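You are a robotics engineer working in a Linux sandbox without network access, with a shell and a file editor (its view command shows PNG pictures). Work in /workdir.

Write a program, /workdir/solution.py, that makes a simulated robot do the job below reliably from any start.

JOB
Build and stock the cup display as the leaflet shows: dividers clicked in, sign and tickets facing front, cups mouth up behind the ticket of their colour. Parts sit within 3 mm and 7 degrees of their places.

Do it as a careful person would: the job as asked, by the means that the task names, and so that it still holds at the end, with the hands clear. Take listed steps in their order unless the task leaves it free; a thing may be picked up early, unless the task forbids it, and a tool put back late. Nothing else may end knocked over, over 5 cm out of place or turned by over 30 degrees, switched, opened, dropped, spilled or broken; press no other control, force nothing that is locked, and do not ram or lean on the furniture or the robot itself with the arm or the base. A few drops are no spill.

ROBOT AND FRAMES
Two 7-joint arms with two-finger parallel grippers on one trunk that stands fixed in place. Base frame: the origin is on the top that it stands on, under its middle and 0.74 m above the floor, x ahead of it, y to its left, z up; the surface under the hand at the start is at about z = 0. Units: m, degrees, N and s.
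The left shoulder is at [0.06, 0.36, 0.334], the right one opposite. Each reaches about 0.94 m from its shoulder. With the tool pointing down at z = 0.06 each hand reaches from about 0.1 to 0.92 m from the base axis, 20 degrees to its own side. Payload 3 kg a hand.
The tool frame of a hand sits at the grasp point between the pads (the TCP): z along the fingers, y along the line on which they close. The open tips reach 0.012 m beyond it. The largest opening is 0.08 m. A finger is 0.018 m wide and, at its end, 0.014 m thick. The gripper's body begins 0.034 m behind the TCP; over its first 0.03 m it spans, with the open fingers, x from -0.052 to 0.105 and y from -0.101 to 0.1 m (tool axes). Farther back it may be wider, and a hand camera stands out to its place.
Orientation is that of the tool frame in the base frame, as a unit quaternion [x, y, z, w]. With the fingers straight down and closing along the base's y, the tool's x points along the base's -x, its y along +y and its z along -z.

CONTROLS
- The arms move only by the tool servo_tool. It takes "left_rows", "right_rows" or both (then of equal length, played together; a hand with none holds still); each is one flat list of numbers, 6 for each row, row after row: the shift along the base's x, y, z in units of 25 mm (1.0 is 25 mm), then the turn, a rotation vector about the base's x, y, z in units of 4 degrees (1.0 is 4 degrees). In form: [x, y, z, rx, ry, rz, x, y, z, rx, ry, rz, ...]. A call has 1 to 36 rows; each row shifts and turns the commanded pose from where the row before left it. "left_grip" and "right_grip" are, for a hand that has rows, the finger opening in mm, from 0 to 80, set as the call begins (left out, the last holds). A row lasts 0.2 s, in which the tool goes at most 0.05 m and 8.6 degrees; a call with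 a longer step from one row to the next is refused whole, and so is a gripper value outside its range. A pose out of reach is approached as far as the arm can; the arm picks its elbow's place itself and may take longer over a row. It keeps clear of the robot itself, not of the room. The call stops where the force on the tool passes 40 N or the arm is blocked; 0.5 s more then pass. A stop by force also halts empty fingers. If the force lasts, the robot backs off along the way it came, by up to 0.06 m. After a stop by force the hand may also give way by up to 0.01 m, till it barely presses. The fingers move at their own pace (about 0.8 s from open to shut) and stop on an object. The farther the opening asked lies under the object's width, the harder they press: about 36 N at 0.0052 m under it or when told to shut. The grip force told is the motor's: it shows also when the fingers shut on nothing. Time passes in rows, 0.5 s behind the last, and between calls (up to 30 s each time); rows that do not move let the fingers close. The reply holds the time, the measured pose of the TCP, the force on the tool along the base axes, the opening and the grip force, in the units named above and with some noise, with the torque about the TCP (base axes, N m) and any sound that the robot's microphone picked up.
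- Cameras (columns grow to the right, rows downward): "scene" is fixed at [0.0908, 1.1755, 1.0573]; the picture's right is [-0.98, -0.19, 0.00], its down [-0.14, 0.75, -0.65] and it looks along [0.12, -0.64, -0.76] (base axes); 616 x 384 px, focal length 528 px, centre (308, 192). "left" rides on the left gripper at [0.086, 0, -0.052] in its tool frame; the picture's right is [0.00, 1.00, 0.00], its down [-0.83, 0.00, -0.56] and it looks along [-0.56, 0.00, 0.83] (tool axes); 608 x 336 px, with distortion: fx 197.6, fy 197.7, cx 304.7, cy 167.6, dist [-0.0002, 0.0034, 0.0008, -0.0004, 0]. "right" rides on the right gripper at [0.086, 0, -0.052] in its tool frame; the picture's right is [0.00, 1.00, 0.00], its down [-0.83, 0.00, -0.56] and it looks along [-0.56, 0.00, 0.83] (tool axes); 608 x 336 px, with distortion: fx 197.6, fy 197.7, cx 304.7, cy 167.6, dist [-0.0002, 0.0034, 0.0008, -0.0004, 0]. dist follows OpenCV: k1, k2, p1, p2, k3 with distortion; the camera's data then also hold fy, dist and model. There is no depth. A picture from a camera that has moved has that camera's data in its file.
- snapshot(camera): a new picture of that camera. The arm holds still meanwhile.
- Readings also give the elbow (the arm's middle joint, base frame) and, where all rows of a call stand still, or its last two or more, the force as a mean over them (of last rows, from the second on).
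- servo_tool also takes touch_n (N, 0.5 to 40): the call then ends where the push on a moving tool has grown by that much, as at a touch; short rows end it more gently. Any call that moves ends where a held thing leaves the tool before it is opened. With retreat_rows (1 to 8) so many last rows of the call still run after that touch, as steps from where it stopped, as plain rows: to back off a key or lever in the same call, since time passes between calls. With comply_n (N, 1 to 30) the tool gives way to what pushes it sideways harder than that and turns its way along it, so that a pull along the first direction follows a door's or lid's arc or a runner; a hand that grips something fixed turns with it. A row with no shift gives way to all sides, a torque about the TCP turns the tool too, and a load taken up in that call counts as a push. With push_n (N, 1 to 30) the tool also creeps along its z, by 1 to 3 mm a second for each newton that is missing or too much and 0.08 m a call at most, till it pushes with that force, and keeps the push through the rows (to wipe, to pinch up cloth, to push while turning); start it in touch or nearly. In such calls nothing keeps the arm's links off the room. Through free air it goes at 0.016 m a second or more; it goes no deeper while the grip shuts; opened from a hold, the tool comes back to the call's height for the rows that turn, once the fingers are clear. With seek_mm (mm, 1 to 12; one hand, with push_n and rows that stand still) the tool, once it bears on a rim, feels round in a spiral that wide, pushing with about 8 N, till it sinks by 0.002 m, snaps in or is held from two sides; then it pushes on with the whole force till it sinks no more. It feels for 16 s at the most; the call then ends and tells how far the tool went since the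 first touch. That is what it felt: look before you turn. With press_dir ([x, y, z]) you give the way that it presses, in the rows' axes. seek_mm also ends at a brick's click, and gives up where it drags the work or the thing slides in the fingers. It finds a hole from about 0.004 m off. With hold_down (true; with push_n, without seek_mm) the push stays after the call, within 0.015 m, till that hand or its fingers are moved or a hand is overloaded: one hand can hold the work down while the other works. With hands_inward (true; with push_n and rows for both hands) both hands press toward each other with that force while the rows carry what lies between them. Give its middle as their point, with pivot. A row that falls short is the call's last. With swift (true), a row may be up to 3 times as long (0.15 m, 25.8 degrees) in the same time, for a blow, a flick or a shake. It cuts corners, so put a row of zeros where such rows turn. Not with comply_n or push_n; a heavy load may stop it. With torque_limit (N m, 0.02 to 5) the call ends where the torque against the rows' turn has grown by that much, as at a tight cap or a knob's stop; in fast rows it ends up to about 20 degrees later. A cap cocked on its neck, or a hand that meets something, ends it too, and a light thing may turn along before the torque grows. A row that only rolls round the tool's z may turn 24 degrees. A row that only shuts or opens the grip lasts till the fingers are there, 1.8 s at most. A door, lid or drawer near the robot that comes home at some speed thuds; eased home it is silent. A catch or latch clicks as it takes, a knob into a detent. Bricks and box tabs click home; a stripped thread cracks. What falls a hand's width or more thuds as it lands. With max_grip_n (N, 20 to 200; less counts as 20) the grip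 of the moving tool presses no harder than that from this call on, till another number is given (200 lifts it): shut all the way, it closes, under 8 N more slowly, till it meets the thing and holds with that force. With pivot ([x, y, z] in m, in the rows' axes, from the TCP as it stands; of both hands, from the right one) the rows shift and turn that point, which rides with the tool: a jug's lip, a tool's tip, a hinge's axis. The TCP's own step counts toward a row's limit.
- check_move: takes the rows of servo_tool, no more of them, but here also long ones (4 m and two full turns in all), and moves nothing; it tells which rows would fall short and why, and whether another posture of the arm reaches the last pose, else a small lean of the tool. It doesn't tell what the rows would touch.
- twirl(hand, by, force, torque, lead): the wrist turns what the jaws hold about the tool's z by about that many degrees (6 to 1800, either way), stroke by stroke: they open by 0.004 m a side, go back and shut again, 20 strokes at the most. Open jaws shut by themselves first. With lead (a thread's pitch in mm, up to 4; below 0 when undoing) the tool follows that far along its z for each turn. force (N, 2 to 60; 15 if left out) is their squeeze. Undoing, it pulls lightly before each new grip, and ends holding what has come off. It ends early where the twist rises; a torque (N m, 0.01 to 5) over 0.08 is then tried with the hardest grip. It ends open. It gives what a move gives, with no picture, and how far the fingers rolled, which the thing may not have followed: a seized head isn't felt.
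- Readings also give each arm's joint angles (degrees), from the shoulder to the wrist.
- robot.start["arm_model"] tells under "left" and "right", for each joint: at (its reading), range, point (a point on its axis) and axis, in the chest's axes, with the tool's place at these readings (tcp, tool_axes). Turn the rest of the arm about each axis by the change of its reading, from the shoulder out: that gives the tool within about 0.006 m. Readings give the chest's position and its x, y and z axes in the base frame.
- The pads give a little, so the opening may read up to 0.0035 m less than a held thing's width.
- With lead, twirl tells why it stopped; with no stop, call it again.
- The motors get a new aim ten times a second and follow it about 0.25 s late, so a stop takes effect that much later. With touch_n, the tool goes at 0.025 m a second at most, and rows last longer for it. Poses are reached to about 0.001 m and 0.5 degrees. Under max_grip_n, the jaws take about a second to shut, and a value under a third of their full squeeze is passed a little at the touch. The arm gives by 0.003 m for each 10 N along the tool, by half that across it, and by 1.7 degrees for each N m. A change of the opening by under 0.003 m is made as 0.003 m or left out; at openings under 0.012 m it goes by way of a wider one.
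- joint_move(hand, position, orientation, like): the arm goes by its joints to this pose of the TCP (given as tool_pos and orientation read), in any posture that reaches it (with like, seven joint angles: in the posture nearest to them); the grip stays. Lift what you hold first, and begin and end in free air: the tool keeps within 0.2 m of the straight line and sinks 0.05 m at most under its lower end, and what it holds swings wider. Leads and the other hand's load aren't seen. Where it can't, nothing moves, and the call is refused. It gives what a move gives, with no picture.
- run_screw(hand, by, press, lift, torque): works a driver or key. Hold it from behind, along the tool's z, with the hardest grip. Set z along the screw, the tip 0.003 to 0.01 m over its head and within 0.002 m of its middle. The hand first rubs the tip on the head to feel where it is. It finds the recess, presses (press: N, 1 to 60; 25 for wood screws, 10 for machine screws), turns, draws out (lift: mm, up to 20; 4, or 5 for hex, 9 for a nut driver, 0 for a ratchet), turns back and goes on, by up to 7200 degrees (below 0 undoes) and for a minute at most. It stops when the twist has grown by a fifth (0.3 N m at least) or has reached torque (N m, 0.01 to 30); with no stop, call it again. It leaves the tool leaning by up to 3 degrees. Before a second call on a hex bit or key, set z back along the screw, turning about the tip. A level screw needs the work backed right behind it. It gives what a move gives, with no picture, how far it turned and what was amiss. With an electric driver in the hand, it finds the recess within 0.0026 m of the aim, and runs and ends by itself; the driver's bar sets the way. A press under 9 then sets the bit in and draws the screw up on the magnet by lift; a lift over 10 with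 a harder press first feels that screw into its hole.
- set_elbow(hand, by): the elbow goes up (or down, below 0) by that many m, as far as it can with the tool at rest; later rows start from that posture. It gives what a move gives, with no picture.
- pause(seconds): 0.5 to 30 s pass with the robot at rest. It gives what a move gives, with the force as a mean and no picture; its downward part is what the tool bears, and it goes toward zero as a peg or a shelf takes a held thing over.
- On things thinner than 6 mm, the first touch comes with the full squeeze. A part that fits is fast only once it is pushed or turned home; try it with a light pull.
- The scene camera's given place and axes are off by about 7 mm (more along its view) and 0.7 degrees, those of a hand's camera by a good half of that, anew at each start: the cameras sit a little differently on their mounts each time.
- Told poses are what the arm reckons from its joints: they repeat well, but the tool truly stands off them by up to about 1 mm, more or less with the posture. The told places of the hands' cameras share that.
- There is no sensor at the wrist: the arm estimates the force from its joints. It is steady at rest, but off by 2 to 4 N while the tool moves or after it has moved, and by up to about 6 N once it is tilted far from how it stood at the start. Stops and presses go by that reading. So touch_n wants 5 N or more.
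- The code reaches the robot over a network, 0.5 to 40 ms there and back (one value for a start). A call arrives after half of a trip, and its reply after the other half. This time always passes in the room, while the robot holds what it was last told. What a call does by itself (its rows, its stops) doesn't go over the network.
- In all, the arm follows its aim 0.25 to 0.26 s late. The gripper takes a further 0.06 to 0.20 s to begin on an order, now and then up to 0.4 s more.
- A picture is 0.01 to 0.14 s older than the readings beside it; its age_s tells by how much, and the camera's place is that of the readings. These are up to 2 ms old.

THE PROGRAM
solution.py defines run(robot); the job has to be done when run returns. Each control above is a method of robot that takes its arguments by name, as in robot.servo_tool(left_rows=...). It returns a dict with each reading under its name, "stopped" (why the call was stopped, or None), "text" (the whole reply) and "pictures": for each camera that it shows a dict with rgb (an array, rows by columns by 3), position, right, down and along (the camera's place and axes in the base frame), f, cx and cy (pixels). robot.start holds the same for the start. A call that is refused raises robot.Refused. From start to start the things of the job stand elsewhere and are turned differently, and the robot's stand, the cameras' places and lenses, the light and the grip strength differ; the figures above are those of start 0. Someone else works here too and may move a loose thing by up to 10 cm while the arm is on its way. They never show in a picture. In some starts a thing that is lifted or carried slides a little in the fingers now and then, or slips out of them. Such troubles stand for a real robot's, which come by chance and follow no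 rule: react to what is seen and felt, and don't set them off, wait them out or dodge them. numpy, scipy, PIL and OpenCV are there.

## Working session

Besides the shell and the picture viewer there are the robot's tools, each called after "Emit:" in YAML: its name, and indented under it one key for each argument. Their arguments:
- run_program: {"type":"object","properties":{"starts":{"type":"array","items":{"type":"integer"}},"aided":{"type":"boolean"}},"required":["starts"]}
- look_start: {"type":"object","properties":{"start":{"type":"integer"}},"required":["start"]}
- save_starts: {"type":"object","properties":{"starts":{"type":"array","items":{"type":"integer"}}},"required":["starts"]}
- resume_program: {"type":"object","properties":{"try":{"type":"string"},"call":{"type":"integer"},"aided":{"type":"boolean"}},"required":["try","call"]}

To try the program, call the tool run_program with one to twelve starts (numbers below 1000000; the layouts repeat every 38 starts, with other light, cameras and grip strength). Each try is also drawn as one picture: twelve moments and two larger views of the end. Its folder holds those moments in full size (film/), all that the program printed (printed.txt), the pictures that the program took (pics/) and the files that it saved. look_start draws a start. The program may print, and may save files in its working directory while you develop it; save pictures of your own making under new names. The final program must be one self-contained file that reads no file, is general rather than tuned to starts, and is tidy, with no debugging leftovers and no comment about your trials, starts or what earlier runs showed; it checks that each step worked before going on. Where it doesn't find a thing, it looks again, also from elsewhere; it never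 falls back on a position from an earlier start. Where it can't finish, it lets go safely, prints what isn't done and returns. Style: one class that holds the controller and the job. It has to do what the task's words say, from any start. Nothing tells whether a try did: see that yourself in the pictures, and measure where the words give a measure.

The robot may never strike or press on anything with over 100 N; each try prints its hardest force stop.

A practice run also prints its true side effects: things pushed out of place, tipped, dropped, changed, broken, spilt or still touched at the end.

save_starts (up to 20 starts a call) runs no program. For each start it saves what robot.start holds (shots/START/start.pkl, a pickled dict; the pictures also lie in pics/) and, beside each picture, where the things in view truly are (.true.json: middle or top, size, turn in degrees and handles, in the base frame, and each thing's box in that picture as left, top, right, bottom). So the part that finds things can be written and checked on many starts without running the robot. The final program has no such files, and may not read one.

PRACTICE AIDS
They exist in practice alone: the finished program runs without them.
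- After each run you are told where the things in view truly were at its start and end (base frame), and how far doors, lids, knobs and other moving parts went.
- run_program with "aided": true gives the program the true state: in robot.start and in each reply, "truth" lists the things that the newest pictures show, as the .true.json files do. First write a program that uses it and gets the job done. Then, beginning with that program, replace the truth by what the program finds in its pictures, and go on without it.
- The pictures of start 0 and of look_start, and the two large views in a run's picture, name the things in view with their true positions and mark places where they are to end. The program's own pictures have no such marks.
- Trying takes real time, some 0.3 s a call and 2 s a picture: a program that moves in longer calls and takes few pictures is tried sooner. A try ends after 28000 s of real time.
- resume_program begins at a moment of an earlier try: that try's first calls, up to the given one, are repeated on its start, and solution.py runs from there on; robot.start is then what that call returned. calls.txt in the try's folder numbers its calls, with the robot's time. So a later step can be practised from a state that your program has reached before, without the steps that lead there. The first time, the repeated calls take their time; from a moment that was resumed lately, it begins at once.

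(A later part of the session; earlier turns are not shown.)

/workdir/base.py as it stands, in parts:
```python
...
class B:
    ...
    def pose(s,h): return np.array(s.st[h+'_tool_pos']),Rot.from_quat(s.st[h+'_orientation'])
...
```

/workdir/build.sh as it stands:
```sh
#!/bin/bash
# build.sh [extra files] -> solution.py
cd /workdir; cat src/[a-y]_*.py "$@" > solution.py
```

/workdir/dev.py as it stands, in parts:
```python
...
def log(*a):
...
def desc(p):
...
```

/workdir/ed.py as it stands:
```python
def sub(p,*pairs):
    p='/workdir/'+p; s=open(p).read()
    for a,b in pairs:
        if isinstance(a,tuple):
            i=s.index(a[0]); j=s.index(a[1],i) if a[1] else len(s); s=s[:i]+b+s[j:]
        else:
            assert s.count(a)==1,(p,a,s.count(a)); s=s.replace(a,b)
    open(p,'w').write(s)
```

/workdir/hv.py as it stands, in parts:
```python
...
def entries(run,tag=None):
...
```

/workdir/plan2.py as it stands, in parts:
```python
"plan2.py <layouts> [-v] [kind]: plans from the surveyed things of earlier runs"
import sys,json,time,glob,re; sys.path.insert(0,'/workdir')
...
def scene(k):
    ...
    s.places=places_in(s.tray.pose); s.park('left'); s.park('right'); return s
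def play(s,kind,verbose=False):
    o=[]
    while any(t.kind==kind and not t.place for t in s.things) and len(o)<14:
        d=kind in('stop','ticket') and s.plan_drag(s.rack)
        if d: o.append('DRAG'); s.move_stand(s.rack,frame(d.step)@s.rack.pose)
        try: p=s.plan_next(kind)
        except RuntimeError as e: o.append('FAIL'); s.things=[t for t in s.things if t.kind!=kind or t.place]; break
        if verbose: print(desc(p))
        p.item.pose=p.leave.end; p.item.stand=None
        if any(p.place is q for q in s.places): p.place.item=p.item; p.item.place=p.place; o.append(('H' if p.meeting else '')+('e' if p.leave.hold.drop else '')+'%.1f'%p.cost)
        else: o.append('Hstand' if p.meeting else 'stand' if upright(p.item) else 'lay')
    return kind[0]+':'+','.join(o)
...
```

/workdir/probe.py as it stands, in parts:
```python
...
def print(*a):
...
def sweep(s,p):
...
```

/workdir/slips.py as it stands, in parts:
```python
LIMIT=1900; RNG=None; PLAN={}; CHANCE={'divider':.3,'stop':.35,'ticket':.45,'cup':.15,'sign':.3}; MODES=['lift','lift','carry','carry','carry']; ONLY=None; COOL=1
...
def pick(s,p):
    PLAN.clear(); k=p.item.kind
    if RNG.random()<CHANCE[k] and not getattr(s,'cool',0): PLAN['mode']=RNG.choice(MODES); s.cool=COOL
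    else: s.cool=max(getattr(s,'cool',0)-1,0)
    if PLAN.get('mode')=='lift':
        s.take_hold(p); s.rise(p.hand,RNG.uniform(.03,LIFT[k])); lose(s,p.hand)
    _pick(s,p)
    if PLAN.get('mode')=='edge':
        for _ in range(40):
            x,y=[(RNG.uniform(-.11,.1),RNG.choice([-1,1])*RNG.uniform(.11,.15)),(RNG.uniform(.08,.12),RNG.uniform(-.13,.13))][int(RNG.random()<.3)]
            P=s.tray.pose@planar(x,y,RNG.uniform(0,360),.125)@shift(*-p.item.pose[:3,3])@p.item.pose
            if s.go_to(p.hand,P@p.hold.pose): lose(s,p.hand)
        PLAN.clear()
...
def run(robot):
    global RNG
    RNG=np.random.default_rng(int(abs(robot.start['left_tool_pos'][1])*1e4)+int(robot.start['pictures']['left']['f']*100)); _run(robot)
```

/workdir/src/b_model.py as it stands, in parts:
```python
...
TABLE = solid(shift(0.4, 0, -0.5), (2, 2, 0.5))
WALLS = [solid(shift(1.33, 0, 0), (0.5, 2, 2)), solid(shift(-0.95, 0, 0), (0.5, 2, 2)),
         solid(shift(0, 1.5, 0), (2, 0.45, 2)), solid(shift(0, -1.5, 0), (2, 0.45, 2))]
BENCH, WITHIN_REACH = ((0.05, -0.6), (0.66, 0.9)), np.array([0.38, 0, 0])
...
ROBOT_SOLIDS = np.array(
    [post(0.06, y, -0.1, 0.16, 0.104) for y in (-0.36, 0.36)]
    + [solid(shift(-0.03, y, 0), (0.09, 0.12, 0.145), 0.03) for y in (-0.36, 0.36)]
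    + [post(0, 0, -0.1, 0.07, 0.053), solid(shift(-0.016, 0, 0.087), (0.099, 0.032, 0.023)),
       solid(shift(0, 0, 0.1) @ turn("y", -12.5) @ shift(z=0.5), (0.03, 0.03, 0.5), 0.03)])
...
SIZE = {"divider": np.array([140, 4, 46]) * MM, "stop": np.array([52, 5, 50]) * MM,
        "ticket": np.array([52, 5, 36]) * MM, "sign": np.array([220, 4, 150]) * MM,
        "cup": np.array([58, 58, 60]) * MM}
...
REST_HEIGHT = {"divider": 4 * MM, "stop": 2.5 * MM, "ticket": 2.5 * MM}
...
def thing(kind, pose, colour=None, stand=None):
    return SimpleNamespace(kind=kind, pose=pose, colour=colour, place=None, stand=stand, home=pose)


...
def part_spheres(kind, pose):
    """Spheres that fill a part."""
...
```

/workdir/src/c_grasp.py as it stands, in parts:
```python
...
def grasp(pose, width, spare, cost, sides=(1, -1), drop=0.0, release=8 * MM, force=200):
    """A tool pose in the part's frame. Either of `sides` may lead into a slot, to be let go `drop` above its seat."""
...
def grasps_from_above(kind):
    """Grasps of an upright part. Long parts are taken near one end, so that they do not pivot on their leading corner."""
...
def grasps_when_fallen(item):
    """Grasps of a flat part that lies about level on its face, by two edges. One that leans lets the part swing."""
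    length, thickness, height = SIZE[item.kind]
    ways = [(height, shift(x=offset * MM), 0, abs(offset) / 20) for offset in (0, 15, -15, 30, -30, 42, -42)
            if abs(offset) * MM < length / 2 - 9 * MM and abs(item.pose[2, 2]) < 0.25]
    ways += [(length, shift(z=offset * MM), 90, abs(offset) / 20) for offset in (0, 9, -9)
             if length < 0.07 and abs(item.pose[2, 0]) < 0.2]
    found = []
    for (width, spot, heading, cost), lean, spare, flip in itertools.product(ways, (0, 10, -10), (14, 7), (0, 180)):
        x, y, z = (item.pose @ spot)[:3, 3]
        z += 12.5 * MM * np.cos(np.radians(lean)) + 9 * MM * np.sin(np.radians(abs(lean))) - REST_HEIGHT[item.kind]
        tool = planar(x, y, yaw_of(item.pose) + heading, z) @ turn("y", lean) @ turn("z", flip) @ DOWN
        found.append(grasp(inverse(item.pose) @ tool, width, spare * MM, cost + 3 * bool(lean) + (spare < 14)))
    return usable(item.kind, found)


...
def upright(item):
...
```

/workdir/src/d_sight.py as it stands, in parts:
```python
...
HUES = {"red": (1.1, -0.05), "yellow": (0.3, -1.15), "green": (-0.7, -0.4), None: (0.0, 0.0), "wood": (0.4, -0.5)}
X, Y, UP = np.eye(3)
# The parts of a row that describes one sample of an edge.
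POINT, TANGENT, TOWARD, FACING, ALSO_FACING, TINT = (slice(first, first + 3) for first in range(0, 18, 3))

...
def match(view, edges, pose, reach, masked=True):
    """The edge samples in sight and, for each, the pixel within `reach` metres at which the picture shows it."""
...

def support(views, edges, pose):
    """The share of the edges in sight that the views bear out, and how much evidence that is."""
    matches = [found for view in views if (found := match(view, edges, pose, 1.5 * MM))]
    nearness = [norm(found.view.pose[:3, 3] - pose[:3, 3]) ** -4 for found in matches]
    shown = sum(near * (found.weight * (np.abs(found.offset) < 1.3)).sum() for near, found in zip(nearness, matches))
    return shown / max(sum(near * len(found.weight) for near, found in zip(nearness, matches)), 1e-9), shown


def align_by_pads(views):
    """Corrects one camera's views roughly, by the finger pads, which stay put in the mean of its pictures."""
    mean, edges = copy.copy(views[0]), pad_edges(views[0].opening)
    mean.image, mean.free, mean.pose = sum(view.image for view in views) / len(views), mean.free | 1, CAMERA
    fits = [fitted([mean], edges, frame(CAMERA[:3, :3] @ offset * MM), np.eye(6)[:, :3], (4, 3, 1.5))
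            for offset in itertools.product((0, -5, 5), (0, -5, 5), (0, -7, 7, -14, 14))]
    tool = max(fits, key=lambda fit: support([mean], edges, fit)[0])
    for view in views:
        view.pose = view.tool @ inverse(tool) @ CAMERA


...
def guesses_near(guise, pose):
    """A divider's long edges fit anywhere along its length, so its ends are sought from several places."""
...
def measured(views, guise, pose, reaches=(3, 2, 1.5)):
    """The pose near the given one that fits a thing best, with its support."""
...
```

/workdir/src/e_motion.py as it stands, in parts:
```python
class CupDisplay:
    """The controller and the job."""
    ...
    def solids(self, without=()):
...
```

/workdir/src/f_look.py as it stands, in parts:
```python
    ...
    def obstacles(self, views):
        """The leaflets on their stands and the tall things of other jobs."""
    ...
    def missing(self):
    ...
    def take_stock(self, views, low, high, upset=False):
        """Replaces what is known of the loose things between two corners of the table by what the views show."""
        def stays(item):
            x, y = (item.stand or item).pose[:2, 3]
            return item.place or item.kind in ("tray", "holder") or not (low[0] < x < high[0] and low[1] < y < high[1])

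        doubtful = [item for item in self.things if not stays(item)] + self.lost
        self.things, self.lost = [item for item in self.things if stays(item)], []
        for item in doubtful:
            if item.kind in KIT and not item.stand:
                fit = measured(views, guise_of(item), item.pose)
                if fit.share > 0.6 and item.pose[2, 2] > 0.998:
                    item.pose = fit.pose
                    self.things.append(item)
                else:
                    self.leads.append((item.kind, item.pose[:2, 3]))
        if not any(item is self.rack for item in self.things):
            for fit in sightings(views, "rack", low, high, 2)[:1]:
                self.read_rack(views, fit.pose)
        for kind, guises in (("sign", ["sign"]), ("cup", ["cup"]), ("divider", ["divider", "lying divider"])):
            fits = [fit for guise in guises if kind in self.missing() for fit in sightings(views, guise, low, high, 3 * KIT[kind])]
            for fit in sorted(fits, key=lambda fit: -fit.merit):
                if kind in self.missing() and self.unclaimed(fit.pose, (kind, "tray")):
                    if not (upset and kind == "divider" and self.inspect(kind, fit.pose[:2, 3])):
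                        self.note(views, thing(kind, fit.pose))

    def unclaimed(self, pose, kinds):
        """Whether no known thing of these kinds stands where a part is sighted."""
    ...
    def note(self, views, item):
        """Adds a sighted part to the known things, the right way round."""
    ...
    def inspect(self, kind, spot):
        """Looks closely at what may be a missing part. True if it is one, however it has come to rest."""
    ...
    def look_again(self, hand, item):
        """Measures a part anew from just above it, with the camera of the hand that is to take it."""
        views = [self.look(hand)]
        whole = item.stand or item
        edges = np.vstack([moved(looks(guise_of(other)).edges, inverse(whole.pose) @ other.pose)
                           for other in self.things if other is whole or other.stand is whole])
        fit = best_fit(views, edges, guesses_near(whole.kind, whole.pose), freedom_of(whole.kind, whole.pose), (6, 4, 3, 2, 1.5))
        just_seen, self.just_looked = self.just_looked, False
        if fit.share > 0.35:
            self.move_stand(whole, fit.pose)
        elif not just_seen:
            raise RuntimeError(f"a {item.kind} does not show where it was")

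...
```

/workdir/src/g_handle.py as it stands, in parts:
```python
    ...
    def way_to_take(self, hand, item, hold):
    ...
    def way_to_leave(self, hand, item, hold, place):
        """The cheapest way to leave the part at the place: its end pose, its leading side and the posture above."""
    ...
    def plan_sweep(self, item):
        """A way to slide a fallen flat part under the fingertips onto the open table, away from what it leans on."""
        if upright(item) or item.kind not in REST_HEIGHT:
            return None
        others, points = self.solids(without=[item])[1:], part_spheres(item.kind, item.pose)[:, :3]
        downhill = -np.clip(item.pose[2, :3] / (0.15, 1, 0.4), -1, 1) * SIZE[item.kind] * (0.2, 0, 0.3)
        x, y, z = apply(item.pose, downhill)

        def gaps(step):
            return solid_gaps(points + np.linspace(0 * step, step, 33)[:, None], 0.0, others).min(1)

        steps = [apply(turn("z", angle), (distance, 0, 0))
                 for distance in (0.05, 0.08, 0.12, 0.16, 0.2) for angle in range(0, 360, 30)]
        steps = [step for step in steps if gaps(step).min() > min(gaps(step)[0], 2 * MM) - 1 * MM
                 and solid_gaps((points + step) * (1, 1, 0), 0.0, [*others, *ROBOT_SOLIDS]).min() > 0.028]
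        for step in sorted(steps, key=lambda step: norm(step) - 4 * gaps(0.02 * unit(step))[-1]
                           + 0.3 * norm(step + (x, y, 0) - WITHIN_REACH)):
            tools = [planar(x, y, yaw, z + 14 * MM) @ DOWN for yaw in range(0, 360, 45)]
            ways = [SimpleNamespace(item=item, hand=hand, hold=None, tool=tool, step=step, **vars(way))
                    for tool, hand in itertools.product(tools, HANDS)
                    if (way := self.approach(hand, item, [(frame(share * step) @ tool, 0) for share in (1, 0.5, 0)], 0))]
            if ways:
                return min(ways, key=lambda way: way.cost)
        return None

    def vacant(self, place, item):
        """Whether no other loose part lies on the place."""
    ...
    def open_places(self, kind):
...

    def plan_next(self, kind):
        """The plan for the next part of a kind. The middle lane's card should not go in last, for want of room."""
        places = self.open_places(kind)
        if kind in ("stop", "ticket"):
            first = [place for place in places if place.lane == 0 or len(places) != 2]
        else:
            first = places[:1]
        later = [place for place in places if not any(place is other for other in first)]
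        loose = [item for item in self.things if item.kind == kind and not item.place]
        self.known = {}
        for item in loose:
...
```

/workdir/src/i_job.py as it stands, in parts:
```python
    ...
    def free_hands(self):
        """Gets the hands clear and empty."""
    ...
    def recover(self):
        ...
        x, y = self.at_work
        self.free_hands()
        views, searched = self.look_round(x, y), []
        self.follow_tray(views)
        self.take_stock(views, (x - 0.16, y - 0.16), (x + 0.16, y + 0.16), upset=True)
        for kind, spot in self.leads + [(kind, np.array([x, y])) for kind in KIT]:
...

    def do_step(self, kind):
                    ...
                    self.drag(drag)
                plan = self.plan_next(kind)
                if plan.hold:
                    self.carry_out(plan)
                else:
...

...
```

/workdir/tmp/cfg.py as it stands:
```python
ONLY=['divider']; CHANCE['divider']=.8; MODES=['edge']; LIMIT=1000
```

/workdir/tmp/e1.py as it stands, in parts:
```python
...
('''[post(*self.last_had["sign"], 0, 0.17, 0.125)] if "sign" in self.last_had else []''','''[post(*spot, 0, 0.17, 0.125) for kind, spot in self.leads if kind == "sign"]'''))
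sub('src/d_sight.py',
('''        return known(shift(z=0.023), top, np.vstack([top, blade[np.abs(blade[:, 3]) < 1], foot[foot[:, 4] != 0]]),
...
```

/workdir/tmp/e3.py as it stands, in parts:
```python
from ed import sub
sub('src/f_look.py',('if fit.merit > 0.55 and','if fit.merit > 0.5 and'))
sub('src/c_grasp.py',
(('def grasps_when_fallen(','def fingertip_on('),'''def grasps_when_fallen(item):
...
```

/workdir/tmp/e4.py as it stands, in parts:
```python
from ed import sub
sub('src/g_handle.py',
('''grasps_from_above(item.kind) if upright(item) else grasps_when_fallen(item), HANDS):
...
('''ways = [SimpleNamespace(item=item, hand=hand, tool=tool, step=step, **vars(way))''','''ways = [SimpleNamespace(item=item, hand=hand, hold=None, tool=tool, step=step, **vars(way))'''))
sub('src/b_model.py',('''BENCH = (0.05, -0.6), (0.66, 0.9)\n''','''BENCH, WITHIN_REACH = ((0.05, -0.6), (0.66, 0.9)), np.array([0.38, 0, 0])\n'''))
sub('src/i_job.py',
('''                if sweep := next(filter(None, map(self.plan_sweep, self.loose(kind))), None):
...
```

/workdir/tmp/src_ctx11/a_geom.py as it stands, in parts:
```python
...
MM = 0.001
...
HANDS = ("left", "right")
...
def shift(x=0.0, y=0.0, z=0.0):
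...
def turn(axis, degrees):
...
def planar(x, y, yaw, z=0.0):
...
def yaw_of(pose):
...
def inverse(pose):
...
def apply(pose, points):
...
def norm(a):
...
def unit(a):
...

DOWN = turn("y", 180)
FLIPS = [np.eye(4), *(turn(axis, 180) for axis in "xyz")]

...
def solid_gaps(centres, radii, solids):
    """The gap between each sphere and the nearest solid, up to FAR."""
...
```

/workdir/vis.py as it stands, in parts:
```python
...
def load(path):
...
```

View /workdir/tmp/m.png

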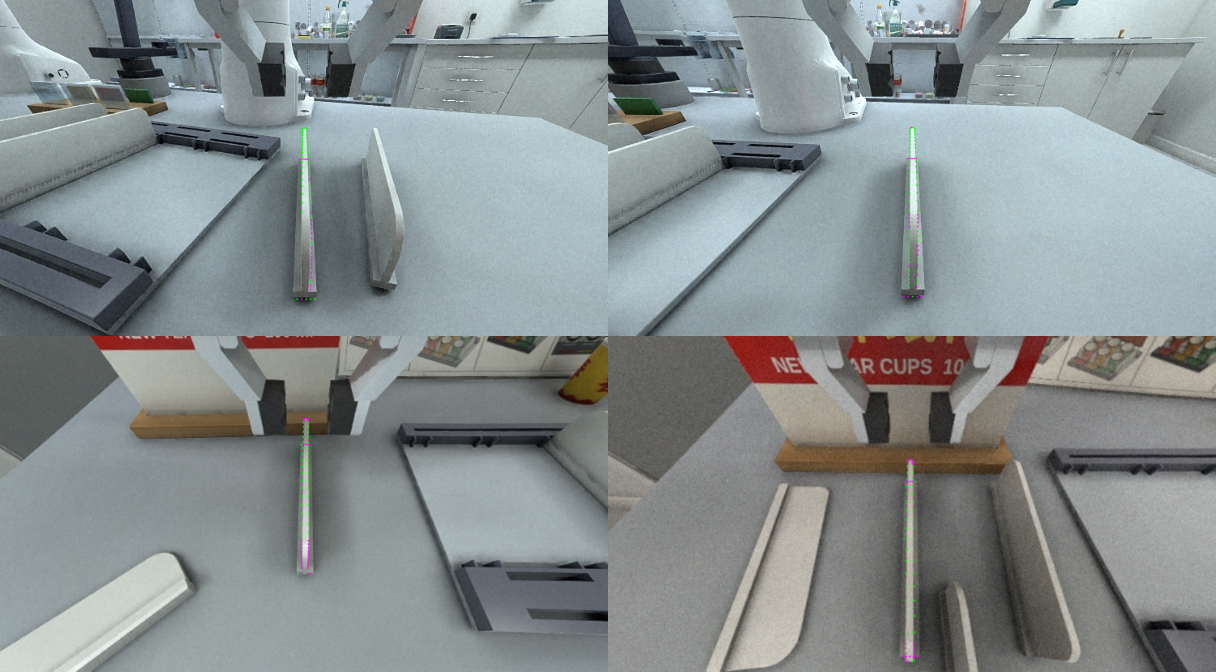

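```bash
cd /workdir && python - <<'EOF'
from ed import sub
sub('src/d_sight.py',
(('def support(','def align_by_pads('),'''def support(views, edges, pose):
    """The share of the edges in sight that the views bear out, and how much evidence that is. Near views count most."""
    nearness = np.array([norm(view.pose[:3, 3] - pose[:3, 3]) ** -4 for view in views])
    shown = in_sight = 0.0
    for near, view in zip(nearness / nearness.sum(), views):
        if found := match(view, edges, pose, 1.5 * MM):
            shown += near * (found.weight * (np.abs(found.offset) < 1.3)).sum()
            in_sight += near * len(found.weight)
    return shown / max(in_sight, 1e-9), shown


'''))
sub('src/f_look.py',('guesses_near(whole.kind, whole.pose), freedom_of','[whole.pose], freedom_of'))
EOF
./build.sh z_run.py; cat > ub.py <<'EOF'
from hv import *
import glob
E=[];S_=[]
for d in sorted(glob.glob('runs/05[13]_*')):
    run=d.split('/')[1]; V=entries(run); i=0; n=0
    while i<len(V)-2 and n<6:
        G=V[i:i+3]
        if all(v.m['tag']=='recover' for v in G) and np.ptp([v.pose[2,3] for v in G])<.01 and np.ptp([v.pose[1,3] for v in G])<.3:
            c=np.mean([v.pose[:2,3] for v in G],0); seen=[]
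            for v in G:
                for k,_,p,raw in v.m['truth']:
                    p=np.array(p)
                    if k=='divider' and raw[1]==0 and p[2,3]<.025 and np.abs(p[:2,3]-c).max()<.17 and all(norm(p[:3,3]-q)>.003 for q in seen):
                        seen.append(p[:3,3]); r=[]
                        for s in (-6,0,6):
                            f=max((measured(G,'divider',p@shift(x=s*MM)@fl) for fl in (np.eye(4),turn('z',180))),key=lambda f:f.evidence); r.append((inverse(p)@f.pose)[0,3]*1000)
                        E.append(r); S_.append((f.share,G[0].pose[2,3])); n+=1
            i+=3
        else: i+=1
E=np.array(E); print(len(E),'over 2.5:',(np.abs(E)>2.5).sum(0),'over 5:',(np.abs(E)>5).sum(0)); print(np.sort(np.array(S_)[:,0]).round(2))
EOF
python ub.py
```

```text
47 over 2.5: [1 0 1] over 5: [0 0 0]
[0.57 0.57 0.6  0.6  0.61 0.62 0.62 0.62 0.62 0.63 0.63 0.64 0.64 0.64
 0.64 0.64 0.65 0.65 0.65 0.65 0.65 0.65 0.65 0.65 0.66 0.66 0.66 0.66
 0.66 0.66 0.66 0.67 0.67 0.67 0.67 0.67 0.68 0.68 0.68 0.68 0.69 0.7
 0.71 0.72 0.73 0.74 0.77]
```

```bash
cd /workdir && grep -v "feel\|along\|press\|seen\|placed" runs/053_start20/log.txt | cut -c1-170 | tail -22; cat > sw2.py <<'EOF'
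from hv import *
from plan2 import scene
import time,sys
run=sys.argv[1]; xy=np.array(eval(sys.argv[2]))/1000
V=entries(run); v=[v for v in V if any(t.kind=='divider' and norm(t.pose[:2,3]-xy)<.01 for t in v.things)][0]
s=scene(int(run.split('start')[1])); s.things=v.things
for t in s.things: t.place=t.place or None
it=[t for t in s.things if t.kind=='divider' and norm(t.pose[:2,3]-xy)<.01][0]; print(it.pose.round(2))
print([(t.kind,(t.pose[:2,3]*1000).round().tolist()) for t in s.things if norm(t.pose[:2,3]-it.pose[:2,3])<.2])
others, points = s.solids(without=[it])[1:], part_spheres(it.kind, it.pose)[:, :3]
for a in range(0,360,30):
    r=[]
    for d in (.05,.08,.12,.16,.2):
        step=apply(turn('z',a),(d,0,0)); g=solid_gaps(points + np.linspace(0 * step, step, 33)[:, None], 0.0, others).min(1)
        r.append((round(g.min()*1000),round(solid_gaps((points + step) * (1, 1, 0), 0.0, [*others, *ROBOT_SOLIDS]).min()*1000)))
    print(a,round(g[0]*1000),r)
print(sum(bool(s.way_to_take(h,it,hold)) for hold in grasps_when_fallen(it) for h in HANDS))
EOF
python sw2.py 053_start1 437,245
```

```text
  RECOVER 462s Setback: no way to bring a divider to its place.  [('l', array([298.1, 428.4, 116.4]), np.float64(0.0))]
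    missing []
SAY Setback: no way to bring a divider to its place.
  RECOVER 482s Setback: no way to bring a divider to its place.  [('l', array([386.5, 435.6, 271.3]), np.float64(79.6))]
    missing []
SAY Setback: no way to bring a divider to its place.
  RECOVER 497s Setback: no way to bring a divider to its place.  [('l', array([386.9, 435.5, 271.7]), np.float64(79.6))]
    missing []
SAY Setback: no way to bring a divider to its place.
  RECOVER 513s Setback: no way to bring a divider to its place.  [('l', array([386.9, 435.2, 271.6]), np.float64(79.6))]
    missing []
SAY Setback: no way to bring a divider to its place.
  RECOVER 530s Setback: no way to bring a divider to its place.  [('l', array([386.8, 435.1, 271.8]), np.float64(79.6))]
    missing []
SAY Setback: no way to bring a divider to its place.
  RECOVER 546s Setback: no way to bring a divider to its place.  [('l', array([386.4, 435.8, 271.8]), np.float64(79.6))]
    missing []
SAY Setback: no way to bring a divider to its place.
  RECOVER 561s Setback: no way to bring a divider to its place.  [('l', array([386.7, 435.7, 271.8]), np.float64(79.6))]
    missing []
SAY Setback: no way to bring a divider to its place.
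SAY Not done: divider, stop, stop, stop, red ticket, yellow ticket, green ticket, red cup, yellow cup, green cup, red cup, yellow cup, green cup, sign.
[[-0.07 -0.17  0.98  0.44]
 [-0.99 -0.09 -0.08  0.25]
 [ 0.11 -0.98 -0.16  0.01]
 [ 0.    0.    0.    1.  ]]
[('tray', [302.0, 330.0]), ('divider', [302.0, 225.0]), ('divider', [302.0, 295.0]), ('cup', [361.0, 104.0]), ('cup', [512.0, 117.0]), ('cup', [487.0, 192.0]), ('divider', [437.0, 245.0])]
0 7 [(-17, 0), (-20, -18), (-45, -41), (-56, -46), (-57, -29)]
30 7 [(-16, 0), (-16, -11), (-36, -32), (-58, -49), (-60, -50)]
60 7 [(-4, 3), (-4, 9), (-8, -6), (-20, -18), (-33, -29)]
90 7 [(7, 20), (7, 20), (7, 20), (7, 20), (-3, 0)]
120 7 [(-2, 0), (-10, 0), (-10, 0), (-10, 0), (-10, 0)]
150 7 [(-10, 0), (-10, 0), (-10, 0), (-10, 0), (-10, 0)]
180 7 [(-10, 0), (-10, 0), (-10, 0), (-10, 0), (-10, 0)]
210 7 [(-10, 0), (-10, 0), (-10, 0), (-10, 0), (-10, 0)]
240 7 [(1, 1), (-13, 0), (-21, 0), (-21, 0), (-21, 0)]
270 7 [(3, 3), (1, 2), (-2, 0), (-2, 23), (-1, 25)]
300 7 [(-11, 0), (-12, 0), (-13, 0), (-14, 0), (-16, 0)]
330 7 [(-14, 0), (-17, -11), (-33, -32), (-36, -21), (-36, -1)]
38
```

```bash
cd /workdir && grep -v "feel\|along\|press\|seen\|placed" runs/053_start20/log.txt | cut -c1-170 | sed -n 3,10p; cat > sw2.py <<'EOF'
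from hv import *
from plan2 import scene
import time,sys
run=sys.argv[1]; xy=np.array(eval(sys.argv[2]))/1000
V=entries(run); v=[v for v in V if any(t.kind=='divider' and norm(t.pose[:2,3]-xy)<.02 for t in v.things)][-1]
s=scene(int(run.split('start')[1])); s.things=v.things; s.tray=s.things[0]
s.fixtures=[TABLE,*WALLS,*s.obstacles([w for w in V if w.m['tag']=='survey'])]
for t in s.things:
    t.place=t.place or None
    for p in s.places:
        if t.place and norm(p.pose[:3,3]-t.pose[:3,3])<.005: p.item=t
it=[t for t in s.things if t.kind=='divider' and norm(t.pose[:2,3]-xy)<.02 and not t.place][0]; print(it.pose.round(3).tolist())
print([(t.kind,(t.pose[:2,3]*1000).round().tolist()) for t in s.things if norm(t.pose[:2,3]-it.pose[:2,3])<.2])
G=grasps_from_above('divider') if upright(it) else grasps_when_fallen(it)
print('takes',{h:sum(bool(s.way_to_take(h,it,hold)) for hold in G) for h in HANDS},len(G))
for p in s.open_places('divider'): print('leave',p.pose[1,3].round(3),'vacant',s.vacant(p,it),{h:sum(bool(s.way_to_leave(h,it,hold,p)) for hold in grasps_from_above('divider')) for h in HANDS})
t=time.time(); print('sweep',(w:=s.plan_sweep(it)) and w.step,time.time()-t)
EOF
./build.sh dev.py; python sw2.py 053_start1 437,245
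```

```text
   SLIP divider edge [323.5 186.5 125. ]
SAY Setback: a divider slipped out of the left hand.
  RECOVER 148s Setback: a divider slipped out of the left hand.  [('l', array([302. , 199. , 139.3]), np.float64(14.3))]
      far divider 3 [324. 186.] [([331, 216, 16], 81, 0.87)]
      close divider 3 [331. 216.] [([331, 216, 16], 75, 0.84)]
    truth cup green [354. 128.  30.] (-39.0, 0) off 21.2 now 0.3
    missing []
[197s 302r] divider  [258.6 618.8] l w4 lean24 at[25,0,14] op20 to [301.8 295.3] side1 c2.5
[[-0.065, -0.163, 0.984, 0.437], [-0.992, -0.096, -0.081, 0.245], [0.108, -0.982, -0.155, 0.012], [0.0, 0.0, 0.0, 1.0]]
[('tray', [302.0, 330.0]), ('divider', [302.0, 225.0]), ('divider', [302.0, 295.0]), ('cup', [361.0, 104.0]), ('cup', [512.0, 117.0]), ('cup', [487.0, 192.0]), ('divider', [437.0, 245.0]), ('divider', [362.0, 162.0])]
takes {'left': 3, 'right': 3} 84
leave 0.365 vacant True {'left': 54, 'right': 102}
leave 0.435 vacant True {'left': 62, 'right': 0}
sweep None 0.10630917549133301
```

```bash
cd /workdir && sed -i 's/for t in v.things)\]\[-1\]/for t in v.things)][int(sys.argv[3])]/' sw2.py && cat >> sw2.py <<'EOF'
others, points = s.solids(without=[it])[1:], part_spheres(it.kind, it.pose)[:, :3]
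for a in range(0,360,30):
    r=[]
    for d in (.05,.08,.12,.16,.2,.26):
        step=apply(turn('z',a),(d,0,0)); g=solid_gaps(points + np.linspace(0 * step, step, 33)[:, None], 0.0, others).min(1)
        r.append((round(g.min()*1000),round(solid_gaps((points + step) * (1, 1, 0), 0.0, [*others, *ROBOT_SOLIDS]).min()*1000)))
    if r[0][0]>-4: print(a,round(g[0]*1000),r)
EOF
python sw2.py 053_start20 331,216 0;  python sw2.py 053_start12 298,-133 0
```

```text
[[-0.848, -0.133, 0.513, 0.331], [0.53, -0.215, 0.82, 0.216], [0.001, 0.967, 0.253, 0.016], [0.0, 0.0, 0.0, 1.0]]
[('tray', [302.0, 330.0]), ('cup', [448.0, 170.0]), ('cup', [355.0, 59.0]), ('ticket', [210.0, 102.0]), ('stop', [250.0, 74.0]), ('cup', [354.0, 128.0]), ('divider', [331.0, 216.0])]
takes {'left': 0, 'right': 0} 0
leave 0.225 vacant True {'left': 148, 'right': 210}
leave 0.295 vacant True {'left': 54, 'right': 190}
leave 0.365 vacant True {'left': 42, 'right': 102}
leave 0.435 vacant True {'left': 22, 'right': 0}
sweep None 0.10237789154052734
120 0 [(0, 0), (-5, 0), (-9, 0), (-9, 0), (-9, 0), (-9, 0)]
[[0.938, 0.133, -0.322, 0.299], [-0.346, 0.252, -0.904, -0.134], [-0.039, 0.959, 0.282, 0.014], [0.0, 0.0, 0.0, 1.0]]
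[('tray', [302.0, 30.0]), ('divider', [302.0, -75.0]), ('cup', [314.0, -240.0]), ('cup', [450.0, -100.0]), ('cup', [436.0, -226.0]), ('rack', [216.0, -237.0]), ('ticket', [192.0, -234.0]), ('ticket', [198.0, -167.0]), ('stop', [239.0, -239.0]), ('stop', [246.0, -171.0]), ('stop', [233.0, -307.0]), ('cup', [397.0, -174.0]), ('divider', [299.0, -134.0])]
takes {'left': 0, 'right': 0} 0
leave -0.005 vacant True {'left': 236, 'right': 236}
leave 0.065 vacant True {'left': 244, 'right': 236}
leave 0.135 vacant True {'left': 202, 'right': 192}
sweep None 0.06746578216552734
180 3 [(-2, 0), (-6, 0), (-7, 0), (-7, 0), (-7, 17), (-7, 30)]
```

```bash
cd /workdir && cat > tmp/e5.py <<'EOF'
from ed import sub
sub('src/c_grasp.py',
('''    """Grasps of a flat part that lies about level on its face, by two edges. One that leans lets the part swing."""
    length, thickness, height = SIZE[item.kind]
    ways = [(height, shift(x=offset * MM), 0, abs(offset) / 20) for offset in (0, 15, -15, 30, -30, 42, -42)
            if abs(offset) * MM < length / 2 - 9 * MM and abs(item.pose[2, 2]) < 0.25]
    ways += [(length, shift(z=offset * MM), 90, abs(offset) / 20) for offset in (0, 9, -9)
             if length < 0.07 and abs(item.pose[2, 0]) < 0.2]
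    found = []
    for (width, spot, heading, cost), lean, spare, flip in itertools.product(ways, (0, 10, -10), (14, 7), (0, 180)):
        x, y, z = (item.pose @ spot)[:3, 3]
        z += 12.5 * MM * np.cos(np.radians(lean)) + 9 * MM * np.sin(np.radians(abs(lean))) - REST_HEIGHT[item.kind]
        tool = planar(x, y, yaw_of(item.pose) + heading, z) @ turn("y", lean) @ turn("z", flip) @ DOWN
        found.append(grasp(inverse(item.pose) @ tool, width, spare * MM, cost + 3 * bool(lean) + (spare < 14)))
''','''    """Grasps of a flat part that lies on its face, by two edges, level with the lower. One that leans lets the part swing."""
    length, thickness, height = SIZE[item.kind]
    ways = [(2, offset * MM * X) for offset in (0, 15, -15, 30, -30, 42, -42) if abs(offset) * MM < length / 2 - 9 * MM]
    ways += [(0, offset * MM * UP) for offset in (0, 9, -9) if length < 0.07]
    found = []
    for (axis, spot), lean, spare, flip in itertools.product(ways, (0, 10, -10), (14, 7), (0, 180)):
        width, slope = SIZE[item.kind][axis], abs(item.pose[2, axis])
        x, y, z = apply(item.pose, spot)
        z += 12.5 * MM * np.cos(np.radians(lean)) + 9 * MM * np.sin(np.radians(abs(lean)))
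        z -= max(REST_HEIGHT[item.kind], slope * width / 2)
        tool = planar(x, y, yaw_of(item.pose) + 90 * (axis == 0), z) @ turn("y", lean) @ turn("z", flip) @ DOWN
        if slope < 0.42:
            found.append(grasp(inverse(item.pose) @ tool, width, spare * MM, 50 * norm(spot) + 3 * bool(lean) + (spare < 14)))
'''))
sub('src/g_handle.py',
(('''        steps = [step for step in steps if gaps''','''            tools = ['''),'''        steps = [step for step in steps if gaps(step).min() > min(gaps(step)[0], 2 * MM) - 1 * MM and room(step) > 0.012]
        for step in sorted(steps, key=lambda step: norm(step) - 4 * gaps(0.02 * unit(step))[-1] - 10 * room(step)
                           + 0.3 * norm(step + (x, y, 0) - WITHIN_REACH)):
'''),
('''
        steps = [apply(turn("z", angle), (distance, 0, 0))
''','''
        def room(step):
            return solid_gaps((points + step) * (1, 1, 0), 0.0, [*others, *ROBOT_SOLIDS]).min()

        steps = [apply(turn("z", angle), (distance, 0, 0))
'''),
(('    def plan_next(',None),'''    def plan_placing(self, kind, loose):
        """The plan for bringing one of some parts to a place. The middle lane's card should not go in last, for want of room."""
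        places = self.open_places(kind)
        if kind in ("stop", "ticket"):
            first = [place for place in places if place.lane == 0 or len(places) != 2]
        else:
            first = places[:1]
        later = [place for place in places if not any(place is other for other in first)]
        for places, (planner, good_enough) in itertools.product(
                (first, later), ((self.plan_transfer, 2), (self.plan_handover, 2), (self.plan_regrasp, 6))):
            best = None
            if planner == self.plan_regrasp:
                middle = np.mean([item.pose[:3, 3] for item in loose] or [np.zeros(3)], 0)
                loose = sorted(loose, key=lambda item: norm(item.pose[:3, 3] - middle))
            for place, item in itertools.product(places, loose):
                if item.colour == place.colour and self.vacant(place, item) and not (best and best.cost < good_enough):
                    best = planner(item, place, best.cost if best else np.inf) or best
            if best:
                return best
        return None

    def plans(self, kind):
        """Plans for the next part of a kind, best first. A divider on the tray is seen to before it gets hemmed in."""
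        self.known = {}
        loose = [item for item in self.things if item.kind == kind and not item.place]
        for items in ([item for item in loose if kind == "divider" and not self.unclaimed(item.pose, ["tray"])], loose):
            yield from (self.plan_sweep(item) for item in items if abs(item.pose[2, 2]) > 0.3)
            yield self.plan_placing(kind, items)
            yield from map(self.plan_sweep, items)
'''))
sub('src/i_job.py',
('''                plan = self.plan_next(kind)
                if plan.hold:
''','''                plan = next(filter(None, self.plans(kind)), None)
                if not plan:
                    raise RuntimeError(f"no way to bring a {kind} to its place")
                if plan.hold:
'''),
('''        self.free_hands()
        views, searched''','''        self.free_hands()
        for item in self.things:
            item.inspected = False
        views, searched'''))
sub('src/b_model.py',('stand=stand, home=pose)','stand=stand, home=pose, inspected=False)'))
sub('src/f_look.py',
('''            return item.place or item.kind in ("tray", "holder") or not (low[0] < x < high[0] and low[1] < y < high[1])''',
'''            inside = low[0] < x < high[0] and low[1] < y < high[1]
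            return item.place or item.inspected or item.kind in ("tray", "holder") or not inside'''),
('if fit.share > 0.6 and item.pose','if fit.share > 0.55 and item.pose'),
('''                    if not (upset and kind == "divider" and self.inspect(kind, fit.pose[:2, 3])):
                        self.note(views, thing(kind, fit.pose))
''','''                    if upset and kind == "divider":
                        self.inspect(kind, fit.pose[:2, 3])
                    else:
                        self.note(views, thing(kind, fit.pose))
'''),
('''                item.pose = fit.pose
                self.note(views, item)''','''                item.pose, item.inspected = fit.pose, True
                self.note(views, item)'''))
sub('plan2.py',('p=s.plan_next(kind)','p=plan_next(s,kind)'),('def play(','def plan_next(s,kind):\n    p=next(filter(None,s.plans(kind)),None)\n    if not p or not p.hold: raise RuntimeError\n    return p\ndef play('))
sub('src/a_geom.py',('DOWN = turn("y", 180)\n','X, Y, UP = np.eye(3)\nDOWN = turn("y", 180)\n'))
sub('src/d_sight.py',('X, Y, UP = np.eye(3)\n',''))
EOF
python tmp/e5.py; ./build.sh dev.py; sed -i '/^others, points/,$d' sw2.py; cat >> sw2.py <<'EOF'
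t=time.time(); p=next(filter(None,s.plans('divider')),None); print('plan',p and (desc(p) if p.hold else ('sweep',p.step)),round(time.time()-t))
EOF
python sw2.py 053_start20 331,216 0 | tail -7 & python sw2.py 053_start12 298,-133 0 | tail -6; wait;  python sw2.py 053_start1 437,245 -1 | tail -5
```

```text
takes {'left': 3, 'right': 3} 84
leave -0.005 vacant True {'left': 236, 'right': 236}
leave 0.065 vacant True {'left': 244, 'right': 236}
leave 0.135 vacant True {'left': 202, 'right': 192}
sweep None 0.0678853988647461
plan divider  [292.1 296.4] r w46 lean96 at[0,-8,0] op60 -> w4 lean24 at[40,0,14] op78 to [302.1  -5.3] side1 c1.1 1
takes {'left': 33, 'right': 45} 84
leave 0.225 vacant True {'left': 148, 'right': 210}
leave 0.295 vacant True {'left': 54, 'right': 190}
leave 0.365 vacant True {'left': 42, 'right': 102}
leave 0.435 vacant True {'left': 22, 'right': 0}
sweep None 0.10707712173461914
plan divider  [330.8 216.2] r w46 lean75 at[30,6,1] op60 -> w4 lean36 at[-40,0,21] op48 to [302.2 150.3] side0 c3.0 41
takes {'left': 3, 'right': 3} 84
leave 0.365 vacant True {'left': 54, 'right': 102}
leave 0.435 vacant True {'left': 62, 'right': 0}
sweep [0.   0.05 0.  ] 0.1457369327545166
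plan divider  [436.9 245.2] r w46 lean99 at[16,-9,-1] op53 -> w4 lean36 at[40,0,14] op48 to [301.9 365. ] side1 c6.0 1
```

```bash
cd /workdir && python - <<'EOF'
import pickle
K={k:round(pickle.load(open(f'shots/{k}/start.pkl','rb'))['pictures']['left']['f'],2) for k in range(38)}
print(len(set(K.values())))
open('tmp/cfg.py','w').write(f'''
_F={K!r}
_run2=run
def run(robot):
    global ONLY,MODES,LIMIT,COOL
    k=min(_F,key=lambda k:abs(_F[k]-robot.start['pictures']['left']['f'])); log('start',k)
    if k in (3,12,26,5):
        ONLY=['cup']; CHANCE['cup']=.7; MODES=['lift','carry','carry']; LIMIT=800
        sv=CupDisplay.survey
        def survey(s):
            sv(s)
            for t in s.things:
                if t.kind=='divider' and not upright(t) and (w:=s.plan_sweep(t)): return s.sweep(w)
        CupDisplay.survey=survey
    else:
        ONLY=['divider']; CHANCE['divider']=1; MODES=['edge']; LIMIT=650
    _run2(robot)
''')
from ed import sub
sub('slips.py',("x,y=[(RNG.uniform(-.11,.1),RNG.choice([-1,1])*RNG.uniform(.11,.15)),(RNG.uniform(.08,.12),RNG.uniform(-.13,.13))][int(RNG.random()<.3)]","x,y=RNG.uniform(-.06,.06),RNG.uniform(.12,.15)"),
("RNG.uniform(0,360),.125)","RNG.uniform(-40,40),.125)"),
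("and not getattr(s,'cool',0):","and not getattr(s,'cool',0) and not s.missing() and not any(t.inspected and not t.place for t in s.things):"))
EOF
./build.sh dev.py probe.py slips.py tmp/cfg.py; python -c "import solution"
```

```text
1
```

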